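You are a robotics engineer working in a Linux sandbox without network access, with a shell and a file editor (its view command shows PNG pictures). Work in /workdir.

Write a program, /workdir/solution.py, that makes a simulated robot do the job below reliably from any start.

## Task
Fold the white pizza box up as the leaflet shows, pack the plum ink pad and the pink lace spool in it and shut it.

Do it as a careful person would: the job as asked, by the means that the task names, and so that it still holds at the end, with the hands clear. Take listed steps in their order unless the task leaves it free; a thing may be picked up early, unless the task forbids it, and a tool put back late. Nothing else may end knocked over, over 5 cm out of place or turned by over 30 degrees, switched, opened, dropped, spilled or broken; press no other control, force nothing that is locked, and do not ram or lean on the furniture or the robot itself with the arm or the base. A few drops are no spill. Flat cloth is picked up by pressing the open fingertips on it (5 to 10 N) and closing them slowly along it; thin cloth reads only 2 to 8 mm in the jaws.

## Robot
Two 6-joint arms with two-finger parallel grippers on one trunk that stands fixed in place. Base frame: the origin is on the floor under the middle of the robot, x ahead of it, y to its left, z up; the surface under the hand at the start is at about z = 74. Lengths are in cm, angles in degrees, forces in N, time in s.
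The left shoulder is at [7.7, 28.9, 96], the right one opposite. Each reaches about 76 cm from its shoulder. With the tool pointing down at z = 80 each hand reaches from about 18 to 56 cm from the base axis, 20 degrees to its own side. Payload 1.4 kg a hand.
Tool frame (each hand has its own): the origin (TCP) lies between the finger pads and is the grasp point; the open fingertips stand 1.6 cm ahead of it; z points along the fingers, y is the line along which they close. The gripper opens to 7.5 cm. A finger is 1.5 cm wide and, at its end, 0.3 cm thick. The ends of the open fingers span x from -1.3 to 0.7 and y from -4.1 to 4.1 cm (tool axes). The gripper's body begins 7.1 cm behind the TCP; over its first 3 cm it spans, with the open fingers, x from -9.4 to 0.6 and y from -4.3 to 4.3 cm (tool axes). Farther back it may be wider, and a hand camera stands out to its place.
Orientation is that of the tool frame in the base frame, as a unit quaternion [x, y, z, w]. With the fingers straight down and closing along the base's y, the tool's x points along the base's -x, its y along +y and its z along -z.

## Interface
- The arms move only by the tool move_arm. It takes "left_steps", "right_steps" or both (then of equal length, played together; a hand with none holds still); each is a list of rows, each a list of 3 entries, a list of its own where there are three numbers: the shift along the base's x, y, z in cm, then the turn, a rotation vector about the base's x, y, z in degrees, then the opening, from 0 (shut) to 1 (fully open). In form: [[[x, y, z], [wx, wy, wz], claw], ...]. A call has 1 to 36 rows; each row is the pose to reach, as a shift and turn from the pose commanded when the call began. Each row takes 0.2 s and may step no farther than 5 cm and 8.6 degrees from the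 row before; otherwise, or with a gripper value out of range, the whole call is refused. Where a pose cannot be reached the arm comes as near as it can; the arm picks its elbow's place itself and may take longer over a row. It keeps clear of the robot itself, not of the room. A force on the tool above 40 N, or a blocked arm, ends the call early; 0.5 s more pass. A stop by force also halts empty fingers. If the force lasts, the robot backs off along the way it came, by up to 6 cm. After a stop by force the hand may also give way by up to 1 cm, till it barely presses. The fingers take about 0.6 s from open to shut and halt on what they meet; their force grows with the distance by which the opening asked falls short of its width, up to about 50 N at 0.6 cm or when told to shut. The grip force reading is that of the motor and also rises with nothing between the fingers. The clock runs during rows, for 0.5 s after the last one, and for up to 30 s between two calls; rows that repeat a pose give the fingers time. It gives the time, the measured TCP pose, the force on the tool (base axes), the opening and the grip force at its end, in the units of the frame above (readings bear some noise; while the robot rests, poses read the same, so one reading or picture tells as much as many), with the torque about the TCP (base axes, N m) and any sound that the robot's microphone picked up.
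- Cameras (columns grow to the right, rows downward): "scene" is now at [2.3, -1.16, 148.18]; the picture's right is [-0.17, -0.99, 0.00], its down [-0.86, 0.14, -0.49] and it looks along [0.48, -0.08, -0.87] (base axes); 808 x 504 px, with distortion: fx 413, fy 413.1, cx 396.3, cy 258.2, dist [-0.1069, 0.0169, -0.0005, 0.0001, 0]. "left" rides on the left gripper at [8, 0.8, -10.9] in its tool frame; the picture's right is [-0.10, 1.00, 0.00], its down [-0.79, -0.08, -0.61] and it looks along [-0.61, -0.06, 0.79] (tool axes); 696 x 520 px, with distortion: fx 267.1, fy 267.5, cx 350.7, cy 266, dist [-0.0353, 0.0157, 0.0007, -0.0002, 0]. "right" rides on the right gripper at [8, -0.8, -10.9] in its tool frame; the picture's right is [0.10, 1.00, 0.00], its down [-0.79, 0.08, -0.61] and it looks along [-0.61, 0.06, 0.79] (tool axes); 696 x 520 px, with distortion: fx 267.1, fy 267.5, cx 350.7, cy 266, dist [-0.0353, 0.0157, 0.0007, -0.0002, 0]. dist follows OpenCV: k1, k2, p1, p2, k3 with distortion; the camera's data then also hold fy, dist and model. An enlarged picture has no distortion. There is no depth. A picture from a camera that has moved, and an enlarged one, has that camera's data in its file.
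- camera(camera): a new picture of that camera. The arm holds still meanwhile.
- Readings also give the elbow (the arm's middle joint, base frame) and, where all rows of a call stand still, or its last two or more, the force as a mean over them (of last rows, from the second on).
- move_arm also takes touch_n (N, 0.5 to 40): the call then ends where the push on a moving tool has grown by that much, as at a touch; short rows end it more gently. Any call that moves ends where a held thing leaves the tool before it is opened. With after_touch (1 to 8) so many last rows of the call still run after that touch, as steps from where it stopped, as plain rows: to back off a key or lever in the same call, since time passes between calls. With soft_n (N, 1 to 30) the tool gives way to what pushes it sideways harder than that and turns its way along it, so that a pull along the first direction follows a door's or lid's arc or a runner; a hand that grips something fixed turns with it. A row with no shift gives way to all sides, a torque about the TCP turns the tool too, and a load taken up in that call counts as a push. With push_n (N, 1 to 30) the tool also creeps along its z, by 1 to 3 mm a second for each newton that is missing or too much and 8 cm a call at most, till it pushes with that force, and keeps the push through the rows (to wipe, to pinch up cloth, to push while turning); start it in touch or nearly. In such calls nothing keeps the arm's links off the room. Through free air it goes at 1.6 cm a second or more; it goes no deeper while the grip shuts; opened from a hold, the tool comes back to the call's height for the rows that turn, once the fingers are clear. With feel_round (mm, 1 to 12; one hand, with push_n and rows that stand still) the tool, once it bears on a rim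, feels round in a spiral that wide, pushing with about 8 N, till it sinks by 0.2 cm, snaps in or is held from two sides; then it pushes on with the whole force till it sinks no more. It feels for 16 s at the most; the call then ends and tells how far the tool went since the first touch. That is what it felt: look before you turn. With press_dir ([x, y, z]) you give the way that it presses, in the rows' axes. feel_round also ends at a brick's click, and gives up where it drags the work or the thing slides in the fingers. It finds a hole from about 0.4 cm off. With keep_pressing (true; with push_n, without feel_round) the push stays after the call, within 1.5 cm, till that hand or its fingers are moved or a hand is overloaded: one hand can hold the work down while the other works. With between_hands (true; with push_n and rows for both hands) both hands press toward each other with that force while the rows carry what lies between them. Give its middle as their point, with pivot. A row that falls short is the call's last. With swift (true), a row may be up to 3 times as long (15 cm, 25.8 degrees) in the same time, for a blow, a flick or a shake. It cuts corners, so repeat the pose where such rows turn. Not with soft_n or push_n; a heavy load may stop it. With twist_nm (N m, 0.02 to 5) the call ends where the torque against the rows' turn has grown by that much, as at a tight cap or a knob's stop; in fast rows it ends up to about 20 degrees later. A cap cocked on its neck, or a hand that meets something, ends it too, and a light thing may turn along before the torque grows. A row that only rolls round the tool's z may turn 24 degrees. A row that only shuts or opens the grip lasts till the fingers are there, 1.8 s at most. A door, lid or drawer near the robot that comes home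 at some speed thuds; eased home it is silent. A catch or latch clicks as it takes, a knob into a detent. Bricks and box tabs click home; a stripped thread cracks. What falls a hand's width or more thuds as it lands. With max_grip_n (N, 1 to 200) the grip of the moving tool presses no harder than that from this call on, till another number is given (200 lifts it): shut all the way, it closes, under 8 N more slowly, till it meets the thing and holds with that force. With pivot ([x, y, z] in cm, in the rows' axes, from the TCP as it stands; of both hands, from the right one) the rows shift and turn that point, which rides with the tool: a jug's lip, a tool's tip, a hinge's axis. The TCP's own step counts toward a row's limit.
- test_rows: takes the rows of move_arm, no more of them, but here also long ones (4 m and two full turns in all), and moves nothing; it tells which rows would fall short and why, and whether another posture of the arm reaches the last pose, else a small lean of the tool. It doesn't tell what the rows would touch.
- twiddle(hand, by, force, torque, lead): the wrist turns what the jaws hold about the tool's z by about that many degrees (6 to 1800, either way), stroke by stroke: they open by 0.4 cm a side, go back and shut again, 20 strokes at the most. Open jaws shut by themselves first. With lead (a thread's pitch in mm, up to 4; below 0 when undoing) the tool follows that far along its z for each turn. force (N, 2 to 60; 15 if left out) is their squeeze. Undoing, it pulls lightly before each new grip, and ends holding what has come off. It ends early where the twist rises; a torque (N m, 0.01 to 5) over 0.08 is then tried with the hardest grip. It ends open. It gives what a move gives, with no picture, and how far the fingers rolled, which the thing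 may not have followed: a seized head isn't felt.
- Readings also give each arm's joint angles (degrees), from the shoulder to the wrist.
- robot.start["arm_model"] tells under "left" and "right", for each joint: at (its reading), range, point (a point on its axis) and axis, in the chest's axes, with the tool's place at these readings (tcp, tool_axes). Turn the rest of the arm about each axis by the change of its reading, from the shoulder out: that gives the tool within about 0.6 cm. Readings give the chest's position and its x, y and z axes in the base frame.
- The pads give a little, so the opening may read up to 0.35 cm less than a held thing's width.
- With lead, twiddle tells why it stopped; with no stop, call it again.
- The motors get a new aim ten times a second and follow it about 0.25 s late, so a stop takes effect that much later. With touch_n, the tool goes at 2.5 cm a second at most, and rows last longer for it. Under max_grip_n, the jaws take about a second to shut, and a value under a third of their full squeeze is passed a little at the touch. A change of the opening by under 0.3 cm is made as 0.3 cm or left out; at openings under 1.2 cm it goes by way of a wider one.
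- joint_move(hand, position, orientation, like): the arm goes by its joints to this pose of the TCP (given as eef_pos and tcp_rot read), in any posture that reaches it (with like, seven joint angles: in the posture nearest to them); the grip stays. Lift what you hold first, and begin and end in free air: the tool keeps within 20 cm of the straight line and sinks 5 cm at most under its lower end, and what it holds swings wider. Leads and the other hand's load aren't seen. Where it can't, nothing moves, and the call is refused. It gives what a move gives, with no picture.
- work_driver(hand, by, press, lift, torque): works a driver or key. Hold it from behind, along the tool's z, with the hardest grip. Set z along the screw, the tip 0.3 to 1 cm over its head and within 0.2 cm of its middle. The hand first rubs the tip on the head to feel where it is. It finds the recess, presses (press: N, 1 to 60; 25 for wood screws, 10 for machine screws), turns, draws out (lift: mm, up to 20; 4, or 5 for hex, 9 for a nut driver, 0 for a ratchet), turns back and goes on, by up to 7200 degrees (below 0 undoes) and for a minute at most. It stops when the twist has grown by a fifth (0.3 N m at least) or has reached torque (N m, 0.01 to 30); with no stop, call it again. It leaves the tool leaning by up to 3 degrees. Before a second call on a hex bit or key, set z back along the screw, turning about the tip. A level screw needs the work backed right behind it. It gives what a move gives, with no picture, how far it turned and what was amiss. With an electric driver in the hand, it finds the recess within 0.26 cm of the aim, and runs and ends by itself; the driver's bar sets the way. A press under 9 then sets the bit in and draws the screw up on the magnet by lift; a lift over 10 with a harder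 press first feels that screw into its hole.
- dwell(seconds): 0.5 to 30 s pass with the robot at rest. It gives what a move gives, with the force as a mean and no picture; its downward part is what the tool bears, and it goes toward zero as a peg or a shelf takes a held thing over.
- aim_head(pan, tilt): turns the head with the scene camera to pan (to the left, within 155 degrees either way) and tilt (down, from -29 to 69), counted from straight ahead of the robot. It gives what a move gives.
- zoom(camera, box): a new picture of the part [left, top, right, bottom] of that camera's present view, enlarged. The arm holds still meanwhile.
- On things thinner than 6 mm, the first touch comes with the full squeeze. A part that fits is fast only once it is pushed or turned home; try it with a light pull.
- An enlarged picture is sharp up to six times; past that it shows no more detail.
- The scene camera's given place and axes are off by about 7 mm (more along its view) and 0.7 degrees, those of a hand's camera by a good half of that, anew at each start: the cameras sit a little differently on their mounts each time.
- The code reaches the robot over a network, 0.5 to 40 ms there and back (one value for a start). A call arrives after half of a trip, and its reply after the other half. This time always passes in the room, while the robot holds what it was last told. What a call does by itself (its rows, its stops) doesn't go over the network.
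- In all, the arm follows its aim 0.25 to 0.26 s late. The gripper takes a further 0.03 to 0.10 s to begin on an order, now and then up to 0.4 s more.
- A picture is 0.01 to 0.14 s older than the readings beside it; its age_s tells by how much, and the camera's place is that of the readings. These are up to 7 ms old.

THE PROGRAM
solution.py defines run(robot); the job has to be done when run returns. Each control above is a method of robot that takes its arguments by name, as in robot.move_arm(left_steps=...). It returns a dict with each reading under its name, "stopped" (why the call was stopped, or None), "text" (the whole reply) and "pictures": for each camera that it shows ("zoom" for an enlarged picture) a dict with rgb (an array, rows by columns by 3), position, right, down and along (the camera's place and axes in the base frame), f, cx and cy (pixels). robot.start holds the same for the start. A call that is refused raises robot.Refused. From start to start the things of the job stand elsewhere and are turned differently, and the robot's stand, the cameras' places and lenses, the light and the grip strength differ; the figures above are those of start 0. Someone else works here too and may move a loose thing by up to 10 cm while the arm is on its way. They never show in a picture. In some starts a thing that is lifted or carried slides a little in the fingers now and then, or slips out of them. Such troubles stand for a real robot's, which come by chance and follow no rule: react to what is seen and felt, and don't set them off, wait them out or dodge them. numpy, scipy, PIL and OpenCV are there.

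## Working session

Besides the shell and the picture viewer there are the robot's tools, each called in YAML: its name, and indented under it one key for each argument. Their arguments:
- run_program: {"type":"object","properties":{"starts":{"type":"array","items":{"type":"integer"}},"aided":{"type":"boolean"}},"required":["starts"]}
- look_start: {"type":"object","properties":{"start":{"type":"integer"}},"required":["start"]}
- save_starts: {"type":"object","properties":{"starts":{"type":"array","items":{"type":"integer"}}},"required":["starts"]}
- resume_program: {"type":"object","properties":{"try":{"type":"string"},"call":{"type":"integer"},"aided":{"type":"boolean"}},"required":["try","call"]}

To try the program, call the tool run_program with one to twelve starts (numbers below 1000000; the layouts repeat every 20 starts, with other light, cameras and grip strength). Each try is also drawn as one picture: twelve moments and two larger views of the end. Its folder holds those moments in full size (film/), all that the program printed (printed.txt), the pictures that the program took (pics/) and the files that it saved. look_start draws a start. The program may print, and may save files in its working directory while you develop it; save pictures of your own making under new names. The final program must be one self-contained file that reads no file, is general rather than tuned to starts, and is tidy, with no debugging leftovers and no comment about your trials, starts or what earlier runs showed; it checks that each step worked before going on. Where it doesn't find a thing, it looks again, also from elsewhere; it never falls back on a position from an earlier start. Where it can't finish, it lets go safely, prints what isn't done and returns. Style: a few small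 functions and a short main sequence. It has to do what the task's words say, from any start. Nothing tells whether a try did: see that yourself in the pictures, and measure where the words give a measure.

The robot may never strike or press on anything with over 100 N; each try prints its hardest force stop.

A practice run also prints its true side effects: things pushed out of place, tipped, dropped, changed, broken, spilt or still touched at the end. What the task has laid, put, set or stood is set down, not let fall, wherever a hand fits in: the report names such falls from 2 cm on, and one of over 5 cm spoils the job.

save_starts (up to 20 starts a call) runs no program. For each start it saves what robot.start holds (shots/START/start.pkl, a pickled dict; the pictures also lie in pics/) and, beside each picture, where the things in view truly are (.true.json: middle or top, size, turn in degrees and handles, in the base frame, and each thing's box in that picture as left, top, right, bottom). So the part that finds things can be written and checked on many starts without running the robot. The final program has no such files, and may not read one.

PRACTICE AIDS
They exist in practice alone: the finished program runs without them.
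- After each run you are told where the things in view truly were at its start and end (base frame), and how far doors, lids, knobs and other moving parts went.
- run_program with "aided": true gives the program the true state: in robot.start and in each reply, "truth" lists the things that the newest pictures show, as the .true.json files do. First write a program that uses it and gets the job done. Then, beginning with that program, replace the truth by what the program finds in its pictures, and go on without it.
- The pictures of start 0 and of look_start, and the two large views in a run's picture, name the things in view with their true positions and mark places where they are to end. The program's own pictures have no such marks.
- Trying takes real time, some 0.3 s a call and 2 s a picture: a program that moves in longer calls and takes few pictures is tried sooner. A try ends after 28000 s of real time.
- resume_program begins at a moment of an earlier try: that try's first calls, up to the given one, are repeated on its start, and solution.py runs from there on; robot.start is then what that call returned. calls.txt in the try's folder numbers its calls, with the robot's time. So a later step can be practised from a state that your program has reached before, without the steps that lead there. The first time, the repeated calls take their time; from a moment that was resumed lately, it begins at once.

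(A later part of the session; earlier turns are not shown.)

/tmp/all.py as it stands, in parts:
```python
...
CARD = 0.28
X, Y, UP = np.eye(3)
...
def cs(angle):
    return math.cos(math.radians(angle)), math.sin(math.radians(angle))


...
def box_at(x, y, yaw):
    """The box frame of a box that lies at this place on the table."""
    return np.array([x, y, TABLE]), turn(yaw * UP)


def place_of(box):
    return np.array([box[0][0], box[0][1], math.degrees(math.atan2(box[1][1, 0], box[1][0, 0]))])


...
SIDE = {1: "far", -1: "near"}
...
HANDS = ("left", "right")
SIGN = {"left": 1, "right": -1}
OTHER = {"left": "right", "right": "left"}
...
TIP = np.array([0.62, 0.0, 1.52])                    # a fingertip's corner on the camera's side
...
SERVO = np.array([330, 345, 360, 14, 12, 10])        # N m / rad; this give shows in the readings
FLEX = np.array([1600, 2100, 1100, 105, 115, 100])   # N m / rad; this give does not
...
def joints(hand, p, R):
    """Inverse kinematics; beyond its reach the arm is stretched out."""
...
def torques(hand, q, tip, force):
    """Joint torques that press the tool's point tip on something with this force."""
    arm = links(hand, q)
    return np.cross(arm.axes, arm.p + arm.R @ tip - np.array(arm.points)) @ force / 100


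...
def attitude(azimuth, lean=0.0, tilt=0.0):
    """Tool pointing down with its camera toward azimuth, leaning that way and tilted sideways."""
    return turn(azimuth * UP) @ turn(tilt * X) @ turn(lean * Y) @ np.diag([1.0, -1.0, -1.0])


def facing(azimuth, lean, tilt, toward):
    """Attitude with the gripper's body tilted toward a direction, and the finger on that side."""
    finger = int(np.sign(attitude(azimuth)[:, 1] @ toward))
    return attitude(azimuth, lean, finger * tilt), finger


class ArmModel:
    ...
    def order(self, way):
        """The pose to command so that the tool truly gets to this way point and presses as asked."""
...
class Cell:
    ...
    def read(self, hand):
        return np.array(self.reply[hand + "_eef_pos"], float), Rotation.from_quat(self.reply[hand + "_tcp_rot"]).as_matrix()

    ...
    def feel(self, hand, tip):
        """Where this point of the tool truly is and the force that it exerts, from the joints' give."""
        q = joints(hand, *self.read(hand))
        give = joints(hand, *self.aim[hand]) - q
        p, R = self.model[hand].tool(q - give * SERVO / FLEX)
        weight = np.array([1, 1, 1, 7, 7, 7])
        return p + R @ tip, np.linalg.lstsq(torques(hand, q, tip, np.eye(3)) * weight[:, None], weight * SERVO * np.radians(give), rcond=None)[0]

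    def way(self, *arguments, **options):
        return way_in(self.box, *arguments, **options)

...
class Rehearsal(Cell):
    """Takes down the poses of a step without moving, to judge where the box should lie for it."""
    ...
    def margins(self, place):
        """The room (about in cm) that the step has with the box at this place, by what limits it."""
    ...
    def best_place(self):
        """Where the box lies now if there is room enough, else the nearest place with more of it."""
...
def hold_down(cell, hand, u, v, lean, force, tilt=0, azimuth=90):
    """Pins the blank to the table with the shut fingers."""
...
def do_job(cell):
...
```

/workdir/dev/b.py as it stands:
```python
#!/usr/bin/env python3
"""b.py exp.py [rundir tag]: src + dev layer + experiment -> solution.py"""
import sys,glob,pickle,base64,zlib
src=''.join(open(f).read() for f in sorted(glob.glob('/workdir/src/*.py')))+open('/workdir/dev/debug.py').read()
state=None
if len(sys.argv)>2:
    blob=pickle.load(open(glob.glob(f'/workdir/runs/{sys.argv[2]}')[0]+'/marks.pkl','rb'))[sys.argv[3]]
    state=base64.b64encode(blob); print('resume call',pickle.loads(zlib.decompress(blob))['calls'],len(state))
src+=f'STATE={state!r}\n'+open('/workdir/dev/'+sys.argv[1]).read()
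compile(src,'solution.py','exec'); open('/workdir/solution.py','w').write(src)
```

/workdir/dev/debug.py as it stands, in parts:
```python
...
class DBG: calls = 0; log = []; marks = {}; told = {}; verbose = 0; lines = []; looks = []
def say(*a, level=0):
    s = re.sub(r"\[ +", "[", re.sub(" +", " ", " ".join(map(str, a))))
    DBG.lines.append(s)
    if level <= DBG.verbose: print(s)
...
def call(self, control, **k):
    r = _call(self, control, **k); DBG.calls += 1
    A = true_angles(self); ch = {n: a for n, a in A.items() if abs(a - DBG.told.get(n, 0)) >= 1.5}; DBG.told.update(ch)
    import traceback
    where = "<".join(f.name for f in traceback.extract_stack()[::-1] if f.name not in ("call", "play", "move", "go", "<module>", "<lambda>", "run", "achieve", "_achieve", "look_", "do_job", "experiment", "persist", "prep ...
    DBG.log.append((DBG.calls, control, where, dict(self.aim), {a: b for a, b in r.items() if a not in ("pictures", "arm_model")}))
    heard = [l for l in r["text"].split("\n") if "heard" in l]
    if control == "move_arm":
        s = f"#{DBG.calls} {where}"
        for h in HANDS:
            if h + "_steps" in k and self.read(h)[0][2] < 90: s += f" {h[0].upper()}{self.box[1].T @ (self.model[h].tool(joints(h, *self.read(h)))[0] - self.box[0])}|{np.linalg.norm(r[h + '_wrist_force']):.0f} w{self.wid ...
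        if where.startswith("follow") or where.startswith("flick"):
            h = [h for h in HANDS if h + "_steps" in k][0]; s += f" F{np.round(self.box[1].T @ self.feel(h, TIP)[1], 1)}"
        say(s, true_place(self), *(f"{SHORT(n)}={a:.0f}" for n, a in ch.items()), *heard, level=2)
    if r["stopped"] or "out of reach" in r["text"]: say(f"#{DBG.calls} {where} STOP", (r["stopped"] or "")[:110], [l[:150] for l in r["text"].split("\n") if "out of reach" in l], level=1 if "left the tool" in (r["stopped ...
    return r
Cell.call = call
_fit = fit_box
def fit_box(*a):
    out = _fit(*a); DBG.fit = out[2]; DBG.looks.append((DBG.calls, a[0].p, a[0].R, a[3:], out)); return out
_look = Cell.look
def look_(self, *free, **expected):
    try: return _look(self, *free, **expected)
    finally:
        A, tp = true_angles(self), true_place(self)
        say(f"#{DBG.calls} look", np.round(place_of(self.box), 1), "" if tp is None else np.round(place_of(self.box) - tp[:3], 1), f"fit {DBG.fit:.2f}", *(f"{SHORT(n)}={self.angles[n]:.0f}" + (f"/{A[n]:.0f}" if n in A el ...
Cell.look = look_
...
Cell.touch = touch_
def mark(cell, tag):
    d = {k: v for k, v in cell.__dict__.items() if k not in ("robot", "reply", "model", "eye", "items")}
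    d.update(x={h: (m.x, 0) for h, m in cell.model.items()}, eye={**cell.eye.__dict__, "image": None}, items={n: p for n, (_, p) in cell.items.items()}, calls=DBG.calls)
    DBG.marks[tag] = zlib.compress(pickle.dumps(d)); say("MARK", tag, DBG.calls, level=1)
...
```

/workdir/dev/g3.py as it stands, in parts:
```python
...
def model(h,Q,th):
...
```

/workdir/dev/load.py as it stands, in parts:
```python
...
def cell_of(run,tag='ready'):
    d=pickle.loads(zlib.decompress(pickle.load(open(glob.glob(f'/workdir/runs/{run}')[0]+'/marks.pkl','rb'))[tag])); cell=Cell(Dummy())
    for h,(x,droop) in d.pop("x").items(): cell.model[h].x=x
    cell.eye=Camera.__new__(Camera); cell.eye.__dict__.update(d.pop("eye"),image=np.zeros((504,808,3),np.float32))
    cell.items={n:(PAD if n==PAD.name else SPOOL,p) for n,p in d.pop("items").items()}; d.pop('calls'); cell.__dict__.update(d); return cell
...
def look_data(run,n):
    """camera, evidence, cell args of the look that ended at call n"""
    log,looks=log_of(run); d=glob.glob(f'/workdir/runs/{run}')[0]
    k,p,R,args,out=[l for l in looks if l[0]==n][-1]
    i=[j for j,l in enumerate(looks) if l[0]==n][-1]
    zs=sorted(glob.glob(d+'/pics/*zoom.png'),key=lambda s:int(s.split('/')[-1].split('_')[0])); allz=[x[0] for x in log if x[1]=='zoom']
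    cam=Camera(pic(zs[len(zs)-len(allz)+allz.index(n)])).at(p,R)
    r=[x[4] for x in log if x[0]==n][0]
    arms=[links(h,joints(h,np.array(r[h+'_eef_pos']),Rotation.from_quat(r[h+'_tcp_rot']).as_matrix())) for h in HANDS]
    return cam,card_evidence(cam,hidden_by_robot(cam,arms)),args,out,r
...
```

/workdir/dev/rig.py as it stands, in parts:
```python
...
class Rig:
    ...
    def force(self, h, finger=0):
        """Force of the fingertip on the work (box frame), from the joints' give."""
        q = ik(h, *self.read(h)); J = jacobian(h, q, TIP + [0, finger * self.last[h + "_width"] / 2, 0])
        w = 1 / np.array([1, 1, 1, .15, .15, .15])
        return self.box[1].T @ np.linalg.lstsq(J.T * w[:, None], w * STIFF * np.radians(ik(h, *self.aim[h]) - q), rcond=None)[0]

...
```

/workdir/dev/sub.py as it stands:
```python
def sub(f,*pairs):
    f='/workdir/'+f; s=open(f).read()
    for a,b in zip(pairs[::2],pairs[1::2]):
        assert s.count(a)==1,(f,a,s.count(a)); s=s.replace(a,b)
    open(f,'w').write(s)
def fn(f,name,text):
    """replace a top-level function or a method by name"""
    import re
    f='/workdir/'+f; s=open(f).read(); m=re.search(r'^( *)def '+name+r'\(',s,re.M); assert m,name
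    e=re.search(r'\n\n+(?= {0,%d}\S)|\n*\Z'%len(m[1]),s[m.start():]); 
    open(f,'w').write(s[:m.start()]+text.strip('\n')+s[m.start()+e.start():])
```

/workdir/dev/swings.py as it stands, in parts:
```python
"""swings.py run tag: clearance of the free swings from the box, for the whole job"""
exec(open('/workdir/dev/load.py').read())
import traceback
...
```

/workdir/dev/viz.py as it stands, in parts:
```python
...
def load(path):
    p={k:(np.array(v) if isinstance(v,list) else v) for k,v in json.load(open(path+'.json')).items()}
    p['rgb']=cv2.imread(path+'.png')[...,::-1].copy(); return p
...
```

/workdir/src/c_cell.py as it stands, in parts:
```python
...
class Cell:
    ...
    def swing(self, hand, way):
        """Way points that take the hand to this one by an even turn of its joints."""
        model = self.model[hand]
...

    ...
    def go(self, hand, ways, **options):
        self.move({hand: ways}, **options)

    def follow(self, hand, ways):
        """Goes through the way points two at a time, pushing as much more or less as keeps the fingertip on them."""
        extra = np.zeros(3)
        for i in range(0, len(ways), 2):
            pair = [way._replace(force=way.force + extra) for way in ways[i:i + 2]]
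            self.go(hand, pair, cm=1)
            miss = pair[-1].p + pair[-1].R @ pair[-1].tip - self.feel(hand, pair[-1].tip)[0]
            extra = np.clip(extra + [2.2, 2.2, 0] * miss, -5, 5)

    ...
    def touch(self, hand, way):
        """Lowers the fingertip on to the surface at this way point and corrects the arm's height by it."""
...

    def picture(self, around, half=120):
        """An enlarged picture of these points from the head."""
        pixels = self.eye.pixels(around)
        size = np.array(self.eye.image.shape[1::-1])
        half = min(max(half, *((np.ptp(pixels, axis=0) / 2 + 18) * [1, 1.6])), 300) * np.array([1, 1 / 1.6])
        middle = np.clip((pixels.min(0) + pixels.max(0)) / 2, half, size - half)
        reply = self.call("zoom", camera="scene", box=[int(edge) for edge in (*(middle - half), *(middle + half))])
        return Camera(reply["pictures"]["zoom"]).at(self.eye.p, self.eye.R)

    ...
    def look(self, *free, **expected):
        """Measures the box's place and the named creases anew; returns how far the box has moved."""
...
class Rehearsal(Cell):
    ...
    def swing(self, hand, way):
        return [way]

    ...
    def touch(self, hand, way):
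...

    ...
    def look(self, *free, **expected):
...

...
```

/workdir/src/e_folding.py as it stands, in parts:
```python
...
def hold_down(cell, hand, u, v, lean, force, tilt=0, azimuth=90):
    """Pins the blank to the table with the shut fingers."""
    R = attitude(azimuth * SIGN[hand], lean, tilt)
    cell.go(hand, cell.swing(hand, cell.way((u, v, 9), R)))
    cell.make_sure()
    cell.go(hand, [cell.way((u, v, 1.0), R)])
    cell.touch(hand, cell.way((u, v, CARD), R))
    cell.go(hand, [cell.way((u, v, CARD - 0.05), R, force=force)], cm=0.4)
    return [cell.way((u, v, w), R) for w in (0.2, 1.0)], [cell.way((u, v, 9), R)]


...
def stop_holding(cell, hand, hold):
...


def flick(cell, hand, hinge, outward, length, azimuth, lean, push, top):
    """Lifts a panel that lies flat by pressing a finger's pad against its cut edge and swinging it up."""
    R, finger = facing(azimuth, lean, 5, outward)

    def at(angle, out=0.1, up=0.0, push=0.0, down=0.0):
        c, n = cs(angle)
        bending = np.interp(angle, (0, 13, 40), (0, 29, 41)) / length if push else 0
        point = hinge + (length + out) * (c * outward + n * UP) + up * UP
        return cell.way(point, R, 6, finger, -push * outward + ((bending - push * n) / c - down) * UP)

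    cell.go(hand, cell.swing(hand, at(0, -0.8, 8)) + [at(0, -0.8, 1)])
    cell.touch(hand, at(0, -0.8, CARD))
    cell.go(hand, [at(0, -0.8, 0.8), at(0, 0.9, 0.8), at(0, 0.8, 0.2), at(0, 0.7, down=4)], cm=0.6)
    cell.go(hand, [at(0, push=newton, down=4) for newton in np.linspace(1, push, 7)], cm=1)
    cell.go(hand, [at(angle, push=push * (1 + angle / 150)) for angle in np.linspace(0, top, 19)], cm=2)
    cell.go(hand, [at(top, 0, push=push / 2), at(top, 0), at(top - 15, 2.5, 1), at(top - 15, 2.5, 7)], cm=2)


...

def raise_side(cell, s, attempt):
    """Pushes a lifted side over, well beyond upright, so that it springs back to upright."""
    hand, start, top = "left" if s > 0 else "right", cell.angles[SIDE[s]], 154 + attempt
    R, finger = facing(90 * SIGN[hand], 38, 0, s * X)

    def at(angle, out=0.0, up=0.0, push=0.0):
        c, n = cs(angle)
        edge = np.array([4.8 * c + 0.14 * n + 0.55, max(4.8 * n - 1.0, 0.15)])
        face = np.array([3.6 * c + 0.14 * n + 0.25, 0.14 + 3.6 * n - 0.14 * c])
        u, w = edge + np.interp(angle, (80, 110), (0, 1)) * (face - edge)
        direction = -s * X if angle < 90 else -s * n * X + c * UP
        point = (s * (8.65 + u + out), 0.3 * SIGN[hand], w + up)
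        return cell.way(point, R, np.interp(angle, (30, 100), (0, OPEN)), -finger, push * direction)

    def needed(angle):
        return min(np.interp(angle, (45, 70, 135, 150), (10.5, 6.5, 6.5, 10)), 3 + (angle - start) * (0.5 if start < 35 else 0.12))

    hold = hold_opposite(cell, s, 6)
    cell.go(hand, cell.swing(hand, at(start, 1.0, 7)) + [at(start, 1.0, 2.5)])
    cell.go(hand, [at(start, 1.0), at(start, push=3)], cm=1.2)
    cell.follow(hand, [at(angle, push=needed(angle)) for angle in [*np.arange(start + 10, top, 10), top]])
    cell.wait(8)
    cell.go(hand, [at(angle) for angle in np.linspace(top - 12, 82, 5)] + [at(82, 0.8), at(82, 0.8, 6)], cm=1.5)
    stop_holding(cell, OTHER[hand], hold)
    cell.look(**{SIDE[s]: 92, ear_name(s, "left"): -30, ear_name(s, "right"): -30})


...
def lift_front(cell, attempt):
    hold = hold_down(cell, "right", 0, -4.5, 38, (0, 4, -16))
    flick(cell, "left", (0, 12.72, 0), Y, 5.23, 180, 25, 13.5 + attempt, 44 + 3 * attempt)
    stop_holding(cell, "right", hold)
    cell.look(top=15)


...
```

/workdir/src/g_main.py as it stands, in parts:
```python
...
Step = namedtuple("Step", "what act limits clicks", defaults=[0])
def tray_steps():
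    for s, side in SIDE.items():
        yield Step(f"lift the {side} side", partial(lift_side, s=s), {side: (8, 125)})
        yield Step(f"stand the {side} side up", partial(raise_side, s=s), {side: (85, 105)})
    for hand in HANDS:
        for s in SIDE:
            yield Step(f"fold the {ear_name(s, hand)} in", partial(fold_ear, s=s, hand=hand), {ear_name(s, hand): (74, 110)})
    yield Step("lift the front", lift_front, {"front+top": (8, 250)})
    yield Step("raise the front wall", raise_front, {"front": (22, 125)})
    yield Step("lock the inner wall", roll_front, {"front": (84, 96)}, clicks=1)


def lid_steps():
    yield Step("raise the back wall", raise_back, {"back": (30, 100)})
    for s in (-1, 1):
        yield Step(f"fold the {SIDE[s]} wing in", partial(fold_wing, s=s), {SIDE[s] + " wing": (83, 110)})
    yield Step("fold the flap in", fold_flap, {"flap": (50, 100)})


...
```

```bash
cd /workdir && cat > /tmp/a.py <<'E'
exec(open('/workdir/dev/load.py').read())
import pickle
for run,ns in (('080_start23',(112,113,147)),('079_start23',(104,105))):
    log,_=pickle.load(open(f'/workdir/runs/{run}/log.pkl','rb'))
    L={l[0]:l for l in log}
    for n in ns:
        r=L[n][4]; aim=L[n+1][3]
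        h='right' if run.startswith('080') else 'left'
        p=np.array(r[h+'_eef_pos']); R=Rotation.from_quat(r[h+'_tcp_rot']).as_matrix()
        q=joints(h,p,R); qa=joints(h,*aim[h])
        print(run,n,'q',q.round(1),'give',(qa-q).round(1),'F',r[h+'_wrist_force'],'M',r[h+'_moment'], 'dp',(aim[h][0]-p).round(2))
        print('   ',r['text'][:300].replace('\n',' | '))
E
python3 /tmp/a.py
```

```text
080_start23 112 q [ 43.8  30.3 150.9 -51.6  64.2 -50.7] give [-0.2  0.5  0.1  2.5 -0.1  0. ] F [-0.7, -1.9, 5.9] M [0.0, 0.01, -0.02] dp [-0.65 -0.78 -1.05]
    t: 171.5 | left_eef_pos: [31.98, 42.35, 97.73] | left_tcp_rot: [0.355, 0.935, 0.016, 0.01] | left_wrist_force: [-0.4, 0.0, -0.6] | left_moment: [0.0, 0.0, 0.0] | left_width: 7.48 | left_grip_force: 0.1 | left_joint angles: [-17.4, 5.9, 0.0, 99.0, 73.1, 90.8, -59.0] | left_elbow: [10.49, 31.4, 122.29] | right_eef_pos:
080_start23 113 q [ 43.2  27.8 151.4 -46.6  71.2 -52.1] give [-0.2  0.4  0.1  8.8  2.3  1. ] F [0.1, 2.6, 8.0] M [0.06, 0.0, 0.04] dp [-1.83 -2.77 -2.57]
    t: 174.5 | left_eef_pos: [31.98, 42.35, 97.73] | left_tcp_rot: [0.355, 0.935, 0.016, 0.01] | left_wrist_force: [-0.2, -0.6, -0.3] | left_moment: [0.01, 0.01, -0.05] | left_width: 7.48 | left_grip_force: 0.0 | left_joint angles: [-17.4, 5.9, 0.0, 99.0, 73.1, 90.8, -59.0] | left_elbow: [10.49, 31.4, 122.29] | right_eef
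080_start23 147 q [ 45.4  27.2 150.7 -43.7  67.2 -56.5] give [-0.3  0.7  0.1  7.7  2.5  0.8] F [-2.2, -0.1, 11.5] M [0.11, 0.04, 0.03] dp [-1.42 -2.73 -2.46]
    t: 249.2 | left_eef_pos: [31.98, 42.21, 97.71] | left_tcp_rot: [0.353, 0.936, 0.014, 0.009] | left_wrist_force: [0.3, -0.3, -0.2] | left_moment: [-0.01, -0.03, 0.03] | left_width: 7.51 | left_grip_force: 0.0 | left_joint angles: [-17.3, 6.0, 0.0, 98.9, 73.3, 90.6, -58.6] | left_elbow: [10.5, 31.41, 122.28] | right_ee
079_start23 104 q [ 31.4  43.2 102.3  14.1  53.9 -44.2] give [ 0.1  0.5  0.7 -1.7  0.9  0.1] F [-1.0, 3.0, 12.1] M [0.1, 0.06, -0.01] dp [ 0.07  0.1  -0.63]
    t: 161.9 | left_eef_pos: [39.64, 0.92, 76.15] | left_tcp_rot: [0.617, 0.706, -0.284, 0.202] | left_wrist_force: [-1.0, 3.0, 12.1] | left_moment: [0.1, 0.06, -0.01] | left_width: 0.0 | left_grip_force: 0.1 | left_joint angles: [31.4, 43.1, 0.0, 102.4, 13.8, 53.9, -44.1] | left_elbow: [23.1, 19.58, 115.3] | right_eef_p
079_start23 105 q [ 31.7  43.  103.3  15.7  53.8 -43.7] give [ 0.4  1.4  1.1 10.5  2.3  1.6] F [7.2, -0.4, 18.5] M [-0.09, -0.14, 0.07] dp [-4.62  3.19 -1.82]
    t: 166.0 | left_eef_pos: [38.31, 1.34, 75.75] | left_tcp_rot: [0.613, 0.713, -0.29, 0.18] | left_wrist_force: [7.2, -0.4, 18.5] | left_moment: [-0.09, -0.14, 0.07] | left_width: 0.0 | left_grip_force: 1.1 | left_joint angles: [31.8, 43.0, 0.0, 103.4, 15.6, 53.8, -43.6] | left_elbow: [23.01, 19.51, 115.31] | right_eef
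```

```bash
cd /workdir && cat > /tmp/a.py <<'E'
exec(open('/workdir/dev/load.py').read())
for run,ns,h in (('080_start24',(96,101,102,103,109,110,111),'right'),):
    log,_=pickle.load(open(f'/workdir/runs/{run}/log.pkl','rb'))
    L={l[0]:l for l in log}
    cell=cell_of(run,'move the pink lace spool out of the way')
    for n in ns:
        r=L[n][4]; aim=L[n+1][3]
        cell.reply=r; cell.aim=aim
        p=np.array(r[h+'_eef_pos']); R=Rotation.from_quat(r[h+'_tcp_rot']).as_matrix()
        q=joints(h,p,R); qa=joints(h,*aim[h])
        print(run,n,'q',q.round(1),'qa',qa.round(1),'give',(qa-q).round(1),'F',r[h+'_wrist_force'], *cell.feel(h,TIP), r['t'])
    print(L[102][4]['text'][-400:])
cell.box=box_at(39.9,-4,6.7)
for lean,tilt,az,u in ((45,22,90,-2.5),(38,10,90,-1)):
    R=attitude(-az,lean,tilt); w0=cell.way((u,0,CARD),R); w1=cell.way((u,0,CARD),R,force=(9,0,-19))
    m=cell.model['right']; q0=joints('right',*m.order(w0)); q1=joints('right',*m.order(w1)); print(q0,q1-q0)
    J=torques('right',q0,TIP,np.eye(3))   # 6x3 (m)
    C=J.T@np.diag(1/SERVO+1/FLEX)@J*100; K=np.linalg.inv(C); print(K); print(np.linalg.eigh(K))
E
python3 /tmp/a.py
```

```text
080_start24 96 q [ 30.7  30.9 137.3 -26.8  55.3 -63.9] qa [ 30.8  31.  137.2 -26.8  55.3 -64.1] give [ 0.1  0.1 -0.1 -0.1  0.  -0.2] F [0.4, -1.0, 1.9] [37.38 -4.39 75.05] [ 1.1   2.26 -2.89] 157.4
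080_start24 101 q [ 30.6  34.2 137.2 -32.5  54.6 -64.2] qa [ 30.8  34.6 137.2 -30.4  55.3 -64.1] give [ 0.2  0.4 -0.   2.1  0.7  0.1] F [-1.3, -1.0, 6.3] [38.21 -3.68 74.52] [ 2.05  4.56 -8.92] 162.2
080_start24 102 q [ 30.5  33.  137.  -29.9  62.1 -65.2] qa [ 30.4  33.5 137.4 -24.   65.7 -64.5] give [-0.1  0.4  0.5  5.9  3.6  0.7] F [-2.9, 2.4, 7.7] [39.83 -5.37 74.57] [-0.82 -4.56 -5.5 ] 164.7
080_start24 103 q [ 30.5  33.  136.9 -29.8  62.2 -65.3] qa [ 30.4  33.5 137.4 -24.   65.7 -64.5] give [-0.1  0.5  0.5  5.8  3.5  0.8] F [-0.6, 2.7, 7.2] [39.86 -5.45 74.55] [-0.67 -4.14 -5.84] 170.0
080_start24 109 q [ 30.5  33.  137.  -29.8  62.5 -65.4] qa [ 30.4  33.5 137.4 -24.   65.7 -64.5] give [-0.   0.5  0.4  5.8  3.2  0.8] F [-0.2, 3.1, 7.8] [39.95 -5.57 74.57] [-0.13 -2.88 -7.41] 177.6
080_start24 110 q [ 30.3  32.9 137.  -29.7  62.9 -65.5] qa [ 30.4  33.5 137.4 -24.   65.7 -64.5] give [0.1 0.6 0.5 5.7 2.8 1. ] F [-1.1, 1.9, 8.6] [40.1  -5.77 74.56] [ 0.29 -1.58 -8.73] 180.9
080_start24 111 q [ 30.3  32.9 137.2 -30.   63.6 -65.7] qa [ 30.4  33.5 137.4 -24.   65.7 -64.5] give [0.1 0.6 0.3 6.  2.  1.2] F [-1.1, 0.1, 9.6] [40.27 -6.01 74.55] [  0.49  -0.24 -10.06] 185.3
ist_force: [-2.9, 2.4, 7.7]
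right_moment: [0.11, -0.09, 0.0]
right_width: 0.0
right_grip_force: 36.4
right_joint angles: [30.5, 33.1, 0.0, 137.0, -30.0, 62.0, -65.3]
right_elbow: [20.09, -21.7, 118.11]
right joints allow a turn about the tool's z of: [190.0, -50.0]
chest position: [-0.01, 0.01, 96.0]
chest axes: [[1.0, 0.0, 0.0001], [0.0, 1.0, 0.0], [-0.0001, 0.0, 1.0]]
head pan, tilt: [4.9, 63.1]
[ 30.78  32.86 137.24 -28.63  55.26 -64.15] [-0.42  1.06  0.2   4.22 10.37 -0.45]
[[  7.43   9.9  -14.54]
 [  9.9   21.57 -26.54]
 [-14.54 -26.54  38.54]]
EighResult(eigenvalues=array([ 1.48,  2.62, 63.44]), eigenvectors=array([[-0.75, -0.58, -0.3 ],
       [-0.36,  0.75, -0.56],
       [-0.55,  0.32,  0.77]]))
[ 30.59  35.14 119.87  -0.23  56.99 -63.21] [-0.42  1.11  0.23 -1.41 10.08 -1.86]
[[  2.86   2.25  -5.17]
 [  2.25   9.12 -12.58]
 [ -5.17 -12.58  25.29]]
EighResult(eigenvalues=array([ 1.49,  2.58, 33.2 ]), eigenvectors=array([[-0.82, -0.54, -0.18],
       [-0.41,  0.78, -0.47],
       [-0.39,  0.31,  0.86]]))
```

```bash
cd /workdir
cat > /tmp/e.py <<'E'
exec(open('/workdir/dev/sub.py').read())
sub('src/c_cell.py','''    def picture(self, around''','''    def bear(self, hand, way):
        """Presses with the way point's force at the spot where the fingertip has come to stand."""
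        for _ in range(3):
            slid = (self.feel(hand, way.tip)[0] - way.p - way.R @ way.tip) * [1, 1, 0]
            self.go(hand, [way._replace(p=way.p + slid)], cm=0.4)
            if self.feel(hand, way.tip)[1][2] < 0.75 * way.force[2]:
                return

    def picture(self, around''',
'''    def follow(self, hand, ways):
        self.go(hand, ways)
''','''    bear = touch

    def follow(self, hand, ways):
        self.go(hand, ways)
''')
sub('src/e_folding.py','''    cell.go(hand, [cell.way((u, v, CARD - 0.05), R, force=force)], cm=0.4)
''','''    cell.bear(hand, cell.way((u, v, CARD - 0.05), R, force=force))
''')
sub('dev/debug.py','''def mark(cell, tag):''','''_bear = Cell.bear
def bear_(self, hand, way):
    _bear(self, hand, way); p, f = self.feel(hand, way.tip); say(f"bear {hand}", self.box[1].T @ (p - self.box[0]), np.round(self.box[1].T @ f, 1), level=1)
Cell.bear = bear_
def mark(cell, tag):''','"touch_")','"touch_", "bear_")',
'''        if where.startswith("follow") or where.startswith("flick"):
            h = [h for h in HANDS if h + "_steps" in k][0]; s += f" F{np.round(self.box[1].T @ self.feel(h, TIP)[1], 1)}"
''','',
'''_fit = fit_box
''','''_fit = fit_box
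_play = Cell.play
def play(self, rows, options):
    left = _play(self, rows, options)
    if DBG.lines and re.match(r"#\\d+ (follow|flick)", DBG.lines[-1]):
        h = next(iter(rows[0])); DBG.lines[-1] += re.sub(" +", " ", f" F{np.round(self.box[1].T @ self.feel(h, TIP)[1], 1)}")
    return left
Cell.play = play
''')
E
python3 /tmp/e.py; cat > dev/x5.py <<'E'
def experiment(cell):
    DBG.verbose = 0; DBG.until = "stand the near"
    do_job(cell)
E
python3 dev/b.py x5.py 080_start24 "move the pink lace spool out of the way"
```

```text
resume call 81 103660
```

```bash
cd /workdir && python3 dev/b.py x5.py 080_start24 "move the pink lace spool out of the way"
```

```text
resume call 81 103660
```

resume_program:
  try: "080_start24"
  call: 81
  aided: true

```text
start 24: the program ran to its end; ended at 389 s after 137 calls; force stops 0; side effects: none; picture: runs/081_start24/film.png
truly, at the start (base frame, cm): white pizza box middle [42.4, -6.3, 74.1], turned -180.0 degrees; plum ink pad middle [50.5, 22.3, 74.8], turned -97.0 degrees; white pizza box inside top [42.4, -6.5, 74.3], turned -180.0 degrees; pink lace spool middle [53.0, -41.4, 74.9], turned -101.0 degrees; white pizza box right back ear middle [31.4, -16.6, 74.1], turned to 0.0 degrees (shut 90.0, open 0.0); white pizza box back wall middle [42.4, -16.7, 74.1], turned to -0.0 degrees (shut 90.0, open 0.0); white pizza box right lid wing middle [32.4, -26.8, 74.1], turned to 0.0 degrees (shut 90.0, open 0.0); white pizza box lid middle [42.5, -26.5, 74.1], turned to 0.0 degrees (shut 90.0, open 0.0); white pizza box right side middle [31.4, -6.3, 74.1], turned to 0.0 degrees (shut 90.0, open 0.0); white pizza box lid flap middle [42.5, -35.8, 74.1], turned to 0.0 degrees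 (shut 90.0, open 0.0); white pizza box left back ear middle [53.5, -16.6, 74.1], turned to 0.0 degrees (shut 90.0, open 0.0); white pizza box left lid wing middle [52.5, -26.7, 74.1], turned to 0.0 degrees (shut 90.0, open 0.0); white pizza box left side middle [53.5, -6.3, 74.1], turned to 0.0 degrees (shut 90.0, open 0.0); white pizza box right front ear middle [31.3, 4.1, 74.1], turned to -0.0 degrees (shut 90.0, open 0.0); white pizza box front wall middle [42.4, 4.0, 74.1], turned to -0.0 degrees (shut 90.0, open 0.0); white pizza box wall top middle [42.4, 6.7, 74.1], turned to -0.0 degrees (shut 90.0, open 0.0)
truly, at the end (base frame, cm): white pizza box middle [27.1, -7.7, 74.1], turned -133.0 degrees; plum ink pad middle [50.4, 35.5, 74.8], turned -91.0 degrees; white pizza box inside top [27.2, -7.8, 74.3], turned -133.0 degrees; pink lace spool middle [53.0, -41.4, 74.9], turned -101.0 degrees; white pizza box right lid wing middle [35.3, -28.9, 74.2], turned to 0.1 degrees (shut 90.0, open 0.0); white pizza box right back ear middle [27.2, -22.8, 74.2], turned to 0.1 degrees (shut 90.0, open 0.0); white pizza box lid middle [41.9, -21.3, 74.2], turned to 0.0 degrees (shut 90.0, open 0.0); white pizza box lid flap middle [48.8, -27.6, 74.2], turned to 0.0 degrees (shut 90.0, open 0.0); white pizza box back wall middle [34.7, -14.7, 74.2], turned to -0.0 degrees (shut 90.0, open 0.0); white pizza box right side middle [19.6, -15.8, 74.2], turned to 0.0 degrees (shut 90.0, open 0.0); white pizza box left lid wing middle [48.9, -14.1, 74.2], turned to 0.1 degrees (shut 90.0, open 0.0); pink t-shirt middle [66.5, 45.7, 76.2], its own corners (two of the hem, then the upper outer ends) [[68.8, 40.6, 74.3], [65.9, 46.1, 74.2], [72.7, 48.9, 74.1], [55.0, 41.3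, 74.1]], the middle of its top edge [63.0, 50.2, 74.2], 22% lying open; white pizza box left front ear middle [26.8, 7.6, 74.2], turned to 0.3 degrees (shut 90.0, open 0.0); white pizza box left back ear middle [42.1, -6.5, 74.2], turned to 0.1 degrees (shut 90.0, open 0.0); white pizza box right front ear middle [11.9, -8.7, 74.1], turned to -0.0 degrees (shut 90.0, open 0.0)
truly, parts that move: white pizza box right back ear turns from 90 (shut) to 0 (open) degrees: 0 at the start, 0 to 0.1 on the way, 0.1 at the end; white pizza box back wall turns from 90 (shut) to 0 (open) degrees: -0 at the start, -0 to -0 on the way, -0 at the end; white pizza box right lid wing turns from 90 (shut) to 0 (open) degrees: 0 at the start, 0 to 0.1 on the way, 0.1 at the end; white pizza box lid turns from 90 (shut) to 0 (open) degrees: 0 at the start, 0 to 0 on the way, 0 at the end; white pizza box right side turns from 90 (shut) to 0 (open) degrees: 0 at the start, 0 to 0 on the way, 0 at the end; white pizza box lid flap turns from 90 (shut) to 0 (open) degrees: 0 at the start, 0 to 0 on the way, 0 at the end; white pizza box left back ear turns from 90 (shut) to 0 (open) degrees: 0 at the start, 0 to 0.1 on the way, 0.1 at the end; white pizza box left lid wing turns from 90 (shut) to 0 (open) degrees: 0 at the start, 0 to 0.1 on the way, 0.1 at the end
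Stopped: nothing under the fingertip
Stopped: the box does not look as it should
== lift the far side #81-218 at [28. -8. 48.] far=-2
ENDED: lift the far side
calls 218 real 321s
```

```bash
cd /workdir && grep -v "park\|touch<\|drag" runs/081_start24/trace.txt | cut -c1-140 | head -48
```

```text
#83 look [42.7 -6.7 0.8] [0.3 -0.4 0.8] fit 1.00
touch left -0.14
touch right -0.08
#94 look [39.9 -3.9 6.8] [0.3 -0.4 0.8] fit 1.00
#95 hold_down<hold_opposite<li R[-3.11 -0.79 10.41]|3 w0.0 [39.6 -3.5 6. 0. ]
#96 look [39.9 -3.9 6.6] [0.3 -0.4 0.6] fit 1.00
#97 hold_down<hold_opposite<li R[-3.07 -0.67 2.51]|3 w0.0 [39.6 -3.5 6. 0. ]
Stopped: nothing under the fingertip
#107 withdraw R[-3.91 -4.82 13.87]|2 w2.0 [39.6 -3.5 6. 0. ]
#110 look [39.9 -3.9 6.8] [0.3 -0.4 0.8] fit 1.00 far=0
#111 hold_down<hold_opposite<li R[-3.01 -0.78 10.4 ]|1 w0.0 [39.6 -3.5 6. 0. ]
#112 look [39.9 -3.9 6.6] [0.3 -0.4 0.6] fit 1.00
#113 hold_down<hold_opposite<li R[-3.05 -0.66 2.42]|2 w0.0 [39.6 -3.5 6. 0. ]
touch right -0.16
#118 bear<hold_down<hold_opposi R[-0.72 -1.84 1.35]|9 w0.0 [39.6 -3.5 6. 0. ]
#119 bear<hold_down<hold_opposi R[1.55 -3.44 1.36]|12 w0.0 [39.6 -3.5 6. 0. ]
#120 bear<hold_down<hold_opposi R[3.99 -5.05 1.35]|10 w0.0 [39.6 -3.5 6. 0. ]
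bear right [5.03 -4.33 0.28] [-1.1 -3.1 -6.2]
#121 flick<lift_side L[9.79 0.91 3.01]|5 w6.0 [39.6 -3.5 6. 0. ] F[ 0.1 -1.7 -3. ]
touch left 0.11
#128 flick<lift_side L[11.15 0.86 1.85]|9 w6.0 [39.6 -3.5 6. 0. ] F[-0.4 -0.5 -5.4]
#129 flick<lift_side L[9.1 0.82 1.72]|15 w6.1 [39.2 -3.9 8. 0. ] F[-15.2 -0.1 -5.7]
#130 flick<lift_side L[-1.23 3.11 4.8 ]|5 w6.0 [35.5 -8. 27. 0. ] F[0.3 0.5 1.5]
#131 flick<lift_side L[12.24 0.71 12.09]|8 w6.0 [35.5 -8. 27. 0. ] F[-0. 0.9 1.8]
#133 let_go<stop_holding<lift_s R[-2.92 -0.72 2.34]|4 w0.0 [30.1 -8.3 33. 0. ]
#134 let_go<stop_holding<lift_s R[-3.02 -0.64 10.33]|3 w0.0 [30.1 -8.3 33. 0. ]
#137 look [30.4 -8.8 34.1] [0.3 -0.5 1.1] fit 1.00 far=-0
#139 look [30.4 -8.8 34.1] [0.3 -0.5 1.1] fit 1.00
touch left -0.09
touch right 0.08
#151 look [32.4 -4.2 31.5] [0.3 -0.5 0.5] fit 1.00
#153 look [32.4 -4.2 31.5] [0.3 -0.5 0.5] fit 1.00
touch left -0.01
touch right 0.00
#165 look [33.4 -0.7 28.8] [0.2 -0.6 0.8] fit 1.00
#167 look [33.4 -0.7 29. ] [0.2 -0.6 1. ] fit 1.00
touch left -0.06
touch right 0.08
#179 look [34.5 -1.3 22.1] [0.3 -0.5 1.1] fit 1.00
#180 hold_down<hold_opposite<li R[-3.06 -0.7 10.37]|3 w0.0 [34.2 -0.8 21. 0. ]
#181 look [34.5 -1.3 22.3] [0.3 -0.5 1.3] fit 0.99
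#182 hold_down<hold_opposite<li R[-2.99 -0.67 2.45]|3 w0.0 [34.2 -0.8 21. 0. ]
touch right -0.11
#192 bear<hold_down<hold_opposi R[0.75 -1.49 1.45]|8 w0.0 [34.2 -0.7 21. 0. ]
#193 bear<hold_down<hold_opposi R[3.41 -3.3 1.46]|12 w0.0 [34.2 -0.7 21. 0. ]
#194 bear<hold_down<hold_opposi R[6.09 -4.95 1.43]|12 w0.0 [34.2 -0.7 21. 0. ]
bear right [7.14 -4.28 0.35] [-0.9 -3.1 -6.6]
#195 flick<lift_side L[9.97 0.87 2.98]|5 w6.0 [34.2 -0.8 21. 0. ] F[-0.2 -3. -4.7]
```

```bash
cd /workdir
cat > /tmp/a.py <<'E'
exec(open('/workdir/dev/load.py').read())
cell=cell_of('080_start24','move the pink lace spool out of the way')
for s in (1,-1):
  print('side',s)
  for u,v,az,lean,tilt in ((1,0,90,38,10),(2.5,0,90,38,10),(2.5,1,90,38,10),(3,1,90,40,10),(2.5,1,90+20*s,38,10),(2.5,1,90+20*s,38,0),(2.5,1,90+35*s,38,0),(2.5,1,90+35*s,38,8),(2.5,1,90+10*s,42,10),(2.5,0,90,45,22) if s>0 else (2.2,0,130,25,29)):
    def hold_opposite(cell,s,push): return hold_down(cell,'right' if s>0 else 'left',-s*u,-s*v,lean,(s*push,0,-19),tilt=tilt,azimuth=az)
    out=[]
    for act,ang in ((lift_side,0),(raise_side,15)):
        cell.angles[SIDE[s]]=ang; cell.box=box_at(40,4,0)
        r=Rehearsal(cell,partial(act,s=s,attempt=0))
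        best=r.best_place(); m=r.margins(best)
        out.append(f"{best.round(0)} arms {m['arms']:.1f} j {m['joints']:.1f} tr {m['trunk']:.1f}")
    print((u,v,az,lean,tilt),*out,sep=' | ')
E
time python3 /tmp/a.py
```

```text
side 1
(1, 0, 90, 38, 10) | [34.  2. 23.] arms 0.1 j 7.4 tr 11.9 | [40.  4.  0.] arms 1.8 j 3.5 tr 16.1
(2.5, 0, 90, 38, 10) | [35. -3. 26.] arms 0.6 j 6.1 tr 10.6 | [40.  4.  0.] arms 3.2 j 3.5 tr 14.6
(2.5, 1, 90, 38, 10) | [35. -1. 25.] arms 1.2 j 6.5 tr 11.1 | [40.  4.  0.] arms 3.3 j 3.5 tr 14.6
(3, 1, 90, 40, 10) | [35.  0. 23.] arms 1.6 j 6.2 tr 10.7 | [40.  4.  0.] arms 3.7 j 3.5 tr 14.1
(2.5, 1, 110, 38, 10) | [35. -1. 24.] arms 1.5 j 5.1 tr 10.3 | [40.  4.  0.] arms 3.1 j 3.5 tr 11.6
(2.5, 1, 110, 38, 0) | [35.  6. 17.] arms 1.3 j 7.7 tr 10.8 | [40.  4.  0.] arms 0.8 j 3.5 tr 13.3
(2.5, 1, 125, 38, 0) | [35.  3. 17.] arms 2.0 j 6.0 tr 8.9 | [40.  4.  0.] arms 1.1 j 3.5 tr 9.6
(2.5, 1, 125, 38, 8) | [35.  1. 23.] arms 1.7 j 5.2 tr 9.4 | [40.  4.  0.] arms 2.6 j 3.5 tr 8.6
(2.5, 1, 100, 42, 10) | [35.  2. 21.] arms 1.9 j 5.6 tr 10.9 | [40.  4.  0.] arms 3.2 j 3.5 tr 13.0
(2.5, 0, 90, 45, 22) | [40.  4.  0.] arms 2.0 j 3.3 tr 10.2 | [40.  4.  0.] arms 5.0 j 3.5 tr 10.1
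side -1
(1, 0, 90, 38, 10) | [ 43.  -3. -17.] arms 0.3 j 2.3 tr 7.7 | [40.  4.  0.] arms 1.2 j 5.7 tr 3.7
(2.5, 0, 90, 38, 10) | [40.  4.  0.] arms 0.1 j 6.0 tr 5.7 | [40.  4.  0.] arms 2.5 j 5.7 tr 3.7
(2.5, 1, 90, 38, 10) | [42.  3.  4.] arms -0.3 j 6.3 tr 7.9 | [40.  4.  0.] arms 2.6 j 5.7 tr 3.7
(3, 1, 90, 40, 10) | [ 39.  -3. -24.] arms -0.1 j 2.5 tr 2.7 | [40.  4.  0.] arms 3.2 j 5.7 tr 3.7
(2.5, 1, 70, 38, 10) | [47.  2. 13.] arms -0.4 j 3.1 tr 14.0 | [40.  4.  0.] arms 3.0 j 5.3 tr 3.7
(2.5, 1, 70, 38, 0) | [ 37.  13. -13.] arms -0.8 j 1.3 tr 2.5 | [40.  4.  0.] arms 0.8 j 5.7 tr 3.7
(2.5, 1, 55, 38, 0) | [39. -6. 32.] arms 1.3 j 3.7 tr 8.1 | [40.  4.  0.] arms 1.1 j 4.4 tr 3.7
(2.5, 1, 55, 38, 8) | [38.  6. -3.] arms -0.5 j 1.1 tr 3.5 | [40.  4.  7.] arms 2.6 j 3.7 tr 3.9
(2.5, 1, 80, 42, 10) | [ 38.   7. -22.] arms -0.0 j 1.4 tr 1.6 | [40.  4.  0.] arms 3.2 j 5.7 tr 3.7
(2.2, 0, 130, 25, 29) | [ 40.   7. -17.] arms 2.6 j 6.4 tr 4.3 | [40.  4.  0.] arms 5.2 j 5.7 tr 3.7
real	0m43.936s
user	0m43.500s
sys	0m0.148s
```

```bash
cd /workdir
cat > /tmp/e.py <<'E'
exec(open('/workdir/dev/sub.py').read())
s=open('src/c_cell.py').read()
a=s.index('    def bear(self'); b=s.index('    def picture(self')
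s=s[:a]+s[b:]; s=s.replace('    bear = touch\n\n','')
open('src/c_cell.py','w').write(s)
s=open('dev/debug.py').read()
a=s.index('_bear = Cell.bear'); b=s.index('def mark(cell')
s=s[:a]+s[b:]; s=s.replace('(follow|flick)','(follow|lift_edge)'); open('dev/debug.py','w').write(s)
sub('src/e_folding.py','''    cell.bear(hand, cell.way((u, v, CARD - 0.05), R, force=force))
''','''    cell.go(hand, [cell.way((u, v, CARD - 0.05), R, force=force)], cm=0.4)
''')
s=open('src/e_folding.py').read()
a=s.index('def flick('); b=s.index('def raise_side(')
s=s[:a]+'''def lift_edge(cell, hand, hinge, outward, edge, azimuth, lean, pushes, top):
    """Presses a finger's pad against a cut edge, which lies so far out from a crease and so high, and swings it up."""
    R, finger = facing(azimuth, lean, 5, outward)
    length = math.hypot(*edge)

    def at(angle, out=0.1, up=0.0, push=0.0, down=0.0):
        c, n = cs(angle + math.degrees(math.atan2(edge[1], edge[0])))
        along, across = c * outward + n * UP, c * UP - n * outward
        bending = np.interp(angle, (0, 13, 40), (0, 29, 41)) / length if push else 0
        point = hinge + (length + out) * along + (up - edge[1]) * UP
        return cell.way(point, R, 6, finger, bending * across - push * along - down * UP)

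    cell.go(hand, cell.swing(hand, at(0, 0.9, 8)) + [at(0, 0.9, 1)])
    cell.touch(hand, at(0, 0.9))
    cell.go(hand, [at(0, 0.9, 0.5), at(0, 0.8, 0.2), at(0, 0.7, down=4)], cm=0.6)
    cell.go(hand, [at(0, push=newton, down=4) for newton in np.linspace(1, pushes[0], 7)], cm=1)
    cell.go(hand, [at(top * share, push=np.interp(share, (0, 1), pushes)) for share in np.linspace(0, 1, 19) ** 1.3], cm=2)
    cell.go(hand, [at(top, 0, push=pushes[1] / 2), at(top, 0), at(top - 15, 0.5), at(top - 25, 2.5, 1), at(top - 25, 2.5, 7)], cm=2)


def side_hand(s):
    return "left" if s > 0 else "right"


def crease_side(cell, s, attempt):
    """Pins a side and swings the rest of the blank up by its opposite edge, which leaves the side raised a little."""
    hand, (c, n) = side_hand(-s), cs(max(cell.angles[SIDE[-s]], 0))
    hold = hold_down(cell, side_hand(s), 9.9 * s, 0, 30, (-3 * s, 0, -18), tilt=10)
    lift_edge(cell, hand, (8.65 * s, 0, 0), -s * X, (17.3 + 4.8 * c, 4.8 * n), 90 * SIGN[hand], 38, (8 + attempt, 6.5 + attempt), 52)
    stop_holding(cell, side_hand(s), hold)
    cell.look(SIDE[-s], **{SIDE[s]: 24})


'''+s[b:]
open('src/e_folding.py','w').write(s)
sub('src/e_folding.py','''hand, start, top = "left" if s > 0 else "right", cell''','''hand, start, top = side_hand(s), cell''',
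'''    hold = hold_opposite(cell, s, 6)
''','''    hold = hold_down(cell, OTHER[hand], -1.6 * s, 0, 38, (6 * s, 0, -19), tilt=10)
''',
'''    flick(cell, "left", (0, 12.72, 0), Y, 5.23, 180, 25, 13.5 + attempt, 44 + 3 * attempt)''',
'''    lift_edge(cell, "left", (0, 12.72, 0), Y, (5.23, 0), 180, 25, (13.5 + attempt, 16.5 + attempt), 44 + 3 * attempt)''')
sub('src/g_main.py','''    for s, side in SIDE.items():
        yield Step(f"lift the {side} side", partial(lift_side, s=s), {side: (8, 125)})
''','''    for s in (-1, 1):
        yield Step(f"crease the {SIDE[s]} side", partial(crease_side, s=s), {SIDE[s]: (13, 125)})
    for s, side in SIDE.items():
''')
E
python3 /tmp/e.py; cat > /tmp/a.py <<'E'
exec(open('/workdir/dev/load.py').read())
for run in ('058_start21','058_start22','058_start26','058_start28'):
  cell=cell_of(run)
  print(run,place_of(cell.box),cell.table_edge)
  for st in list(tray_steps())[:4]:
    r=Rehearsal(cell,partial(st.act,attempt=0)); best=r.best_place(); m=r.margins(best)
    print('  ',st.what,best.round(0),{k:round(v,1) for k,v in m.items()}); cell.angles=r.angles; cell.box=box_at(*best)
E
python3 /tmp/a.py
```

```text
058_start21 [33.42 -0.19 21.72] 16.871879968191873
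   crease the near side [36. -1. 16.] {'table': np.float64(2.0), 'things': np.float64(1.8), 'joints': np.float64(3.2), 'trunk': np.float64(1.9), 'arms': np.float64(2.8)}
   crease the far side [36. -1. 16.] {'table': np.float64(2.0), 'things': np.float64(1.9), 'joints': np.float64(3.0), 'trunk': np.float64(2.7), 'arms': np.float64(1.9)}
   stand the far side up [36. -1. 16.] {'table': np.float64(2.0), 'things': np.float64(1.9), 'joints': np.float64(5.5), 'trunk': np.float64(11.1), 'arms': np.float64(2.3)}
   stand the near side up [40.  5.  2.] {'table': np.float64(2.0), 'things': np.float64(1.7), 'joints': np.float64(5.2), 'trunk': np.float64(2.1), 'arms': np.float64(2.3)}
058_start22 [ 30.43  -9.95 -24.8 ] 8.838380191639075
   crease the near side [37. 12. -6.] {'table': np.float64(2.0), 'things': np.float64(3.3), 'joints': np.float64(4.1), 'trunk': np.float64(3.2), 'arms': np.float64(4.9)}
   crease the far side [35.  6.  7.] {'table': np.float64(2.0), 'things': np.float64(2.2), 'joints': np.float64(4.9), 'trunk': np.float64(2.1), 'arms': np.float64(1.7)}
   stand the far side up [35.  6.  7.] {'table': np.float64(2.0), 'things': np.float64(2.2), 'joints': np.float64(6.9), 'trunk': np.float64(10.5), 'arms': np.float64(2.3)}
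   stand the near side up [ 40.  10. -10.] {'table': np.float64(2.0), 'things': np.float64(2.5), 'joints': np.float64(7.8), 'trunk': np.float64(3.0), 'arms': np.float64(2.1)}
058_start26 [51.42 12.75 11.48] 36.19887633098032
   crease the near side [47. 13. 15.] {'table': np.float64(2.0), 'things': np.float64(5.9), 'joints': np.float64(3.5), 'trunk': np.float64(15.6), 'arms': np.float64(2.9)}
   crease the far side [46.  8. 19.] {'table': np.float64(1.3), 'things': np.float64(1.9), 'joints': np.float64(1.7), 'trunk': np.float64(14.9), 'arms': np.float64(1.1)}
   stand the far side up [48. 10. 26.] {'table': np.float64(2.0), 'things': np.float64(6.3), 'joints': np.float64(4.1), 'trunk': np.float64(24.5), 'arms': np.float64(1.7)}
   stand the near side up [48. 10. 26.] {'table': np.float64(2.0), 'things': np.float64(6.3), 'joints': np.float64(7.8), 'trunk': np.float64(14.7), 'arms': np.float64(0.5)}
058_start28 [ 45.51   2.12 -20.52] 25.41745400718974
   crease the near side [38.  1.  5.] {'table': np.float64(2.0), 'things': np.float64(2.2), 'joints': np.float64(3.1), 'trunk': np.float64(6.2), 'arms': np.float64(3.4)}
   crease the far side [38.  1.  5.] {'table': np.float64(2.0), 'things': np.float64(2.2), 'joints': np.float64(2.6), 'trunk': np.float64(5.9), 'arms': np.float64(1.8)}
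   stand the far side up [38.  1.  5.] {'table': np.float64(2.0), 'things': np.float64(2.2), 'joints': np.float64(4.6), 'trunk': np.float64(14.6), 'arms': np.float64(2.2)}
   stand the near side up [38.  1.  5.] {'table': np.float64(2.0), 'things': np.float64(2.2), 'joints': np.float64(5.2), 'trunk': np.float64(2.9), 'arms': np.float64(1.4)}
```

```bash
cd /workdir && cat > /tmp/e.py <<'E'
exec(open('/workdir/dev/sub.py').read())
sub('src/e_folding.py','''    length = math.hypot(*edge)
''','''    length, flat = math.hypot(*edge), edge[1] < 1
''','''(up - edge[1]) * UP''','''(up - edge[1] + 0.5 * (not flat)) * UP''',
'''- push * along - down * UP)''','''- push * along - flat * down * UP)''',
'''    cell.touch(hand, at(0, 0.9))
''','''    if flat:
        cell.touch(hand, at(0, 0.9))
''')
E
python3 /tmp/e.py; python3 dev/b.py x5.py 080_start24 "move the pink lace spool out of the way"
```

```text
resume call 81 103660
```

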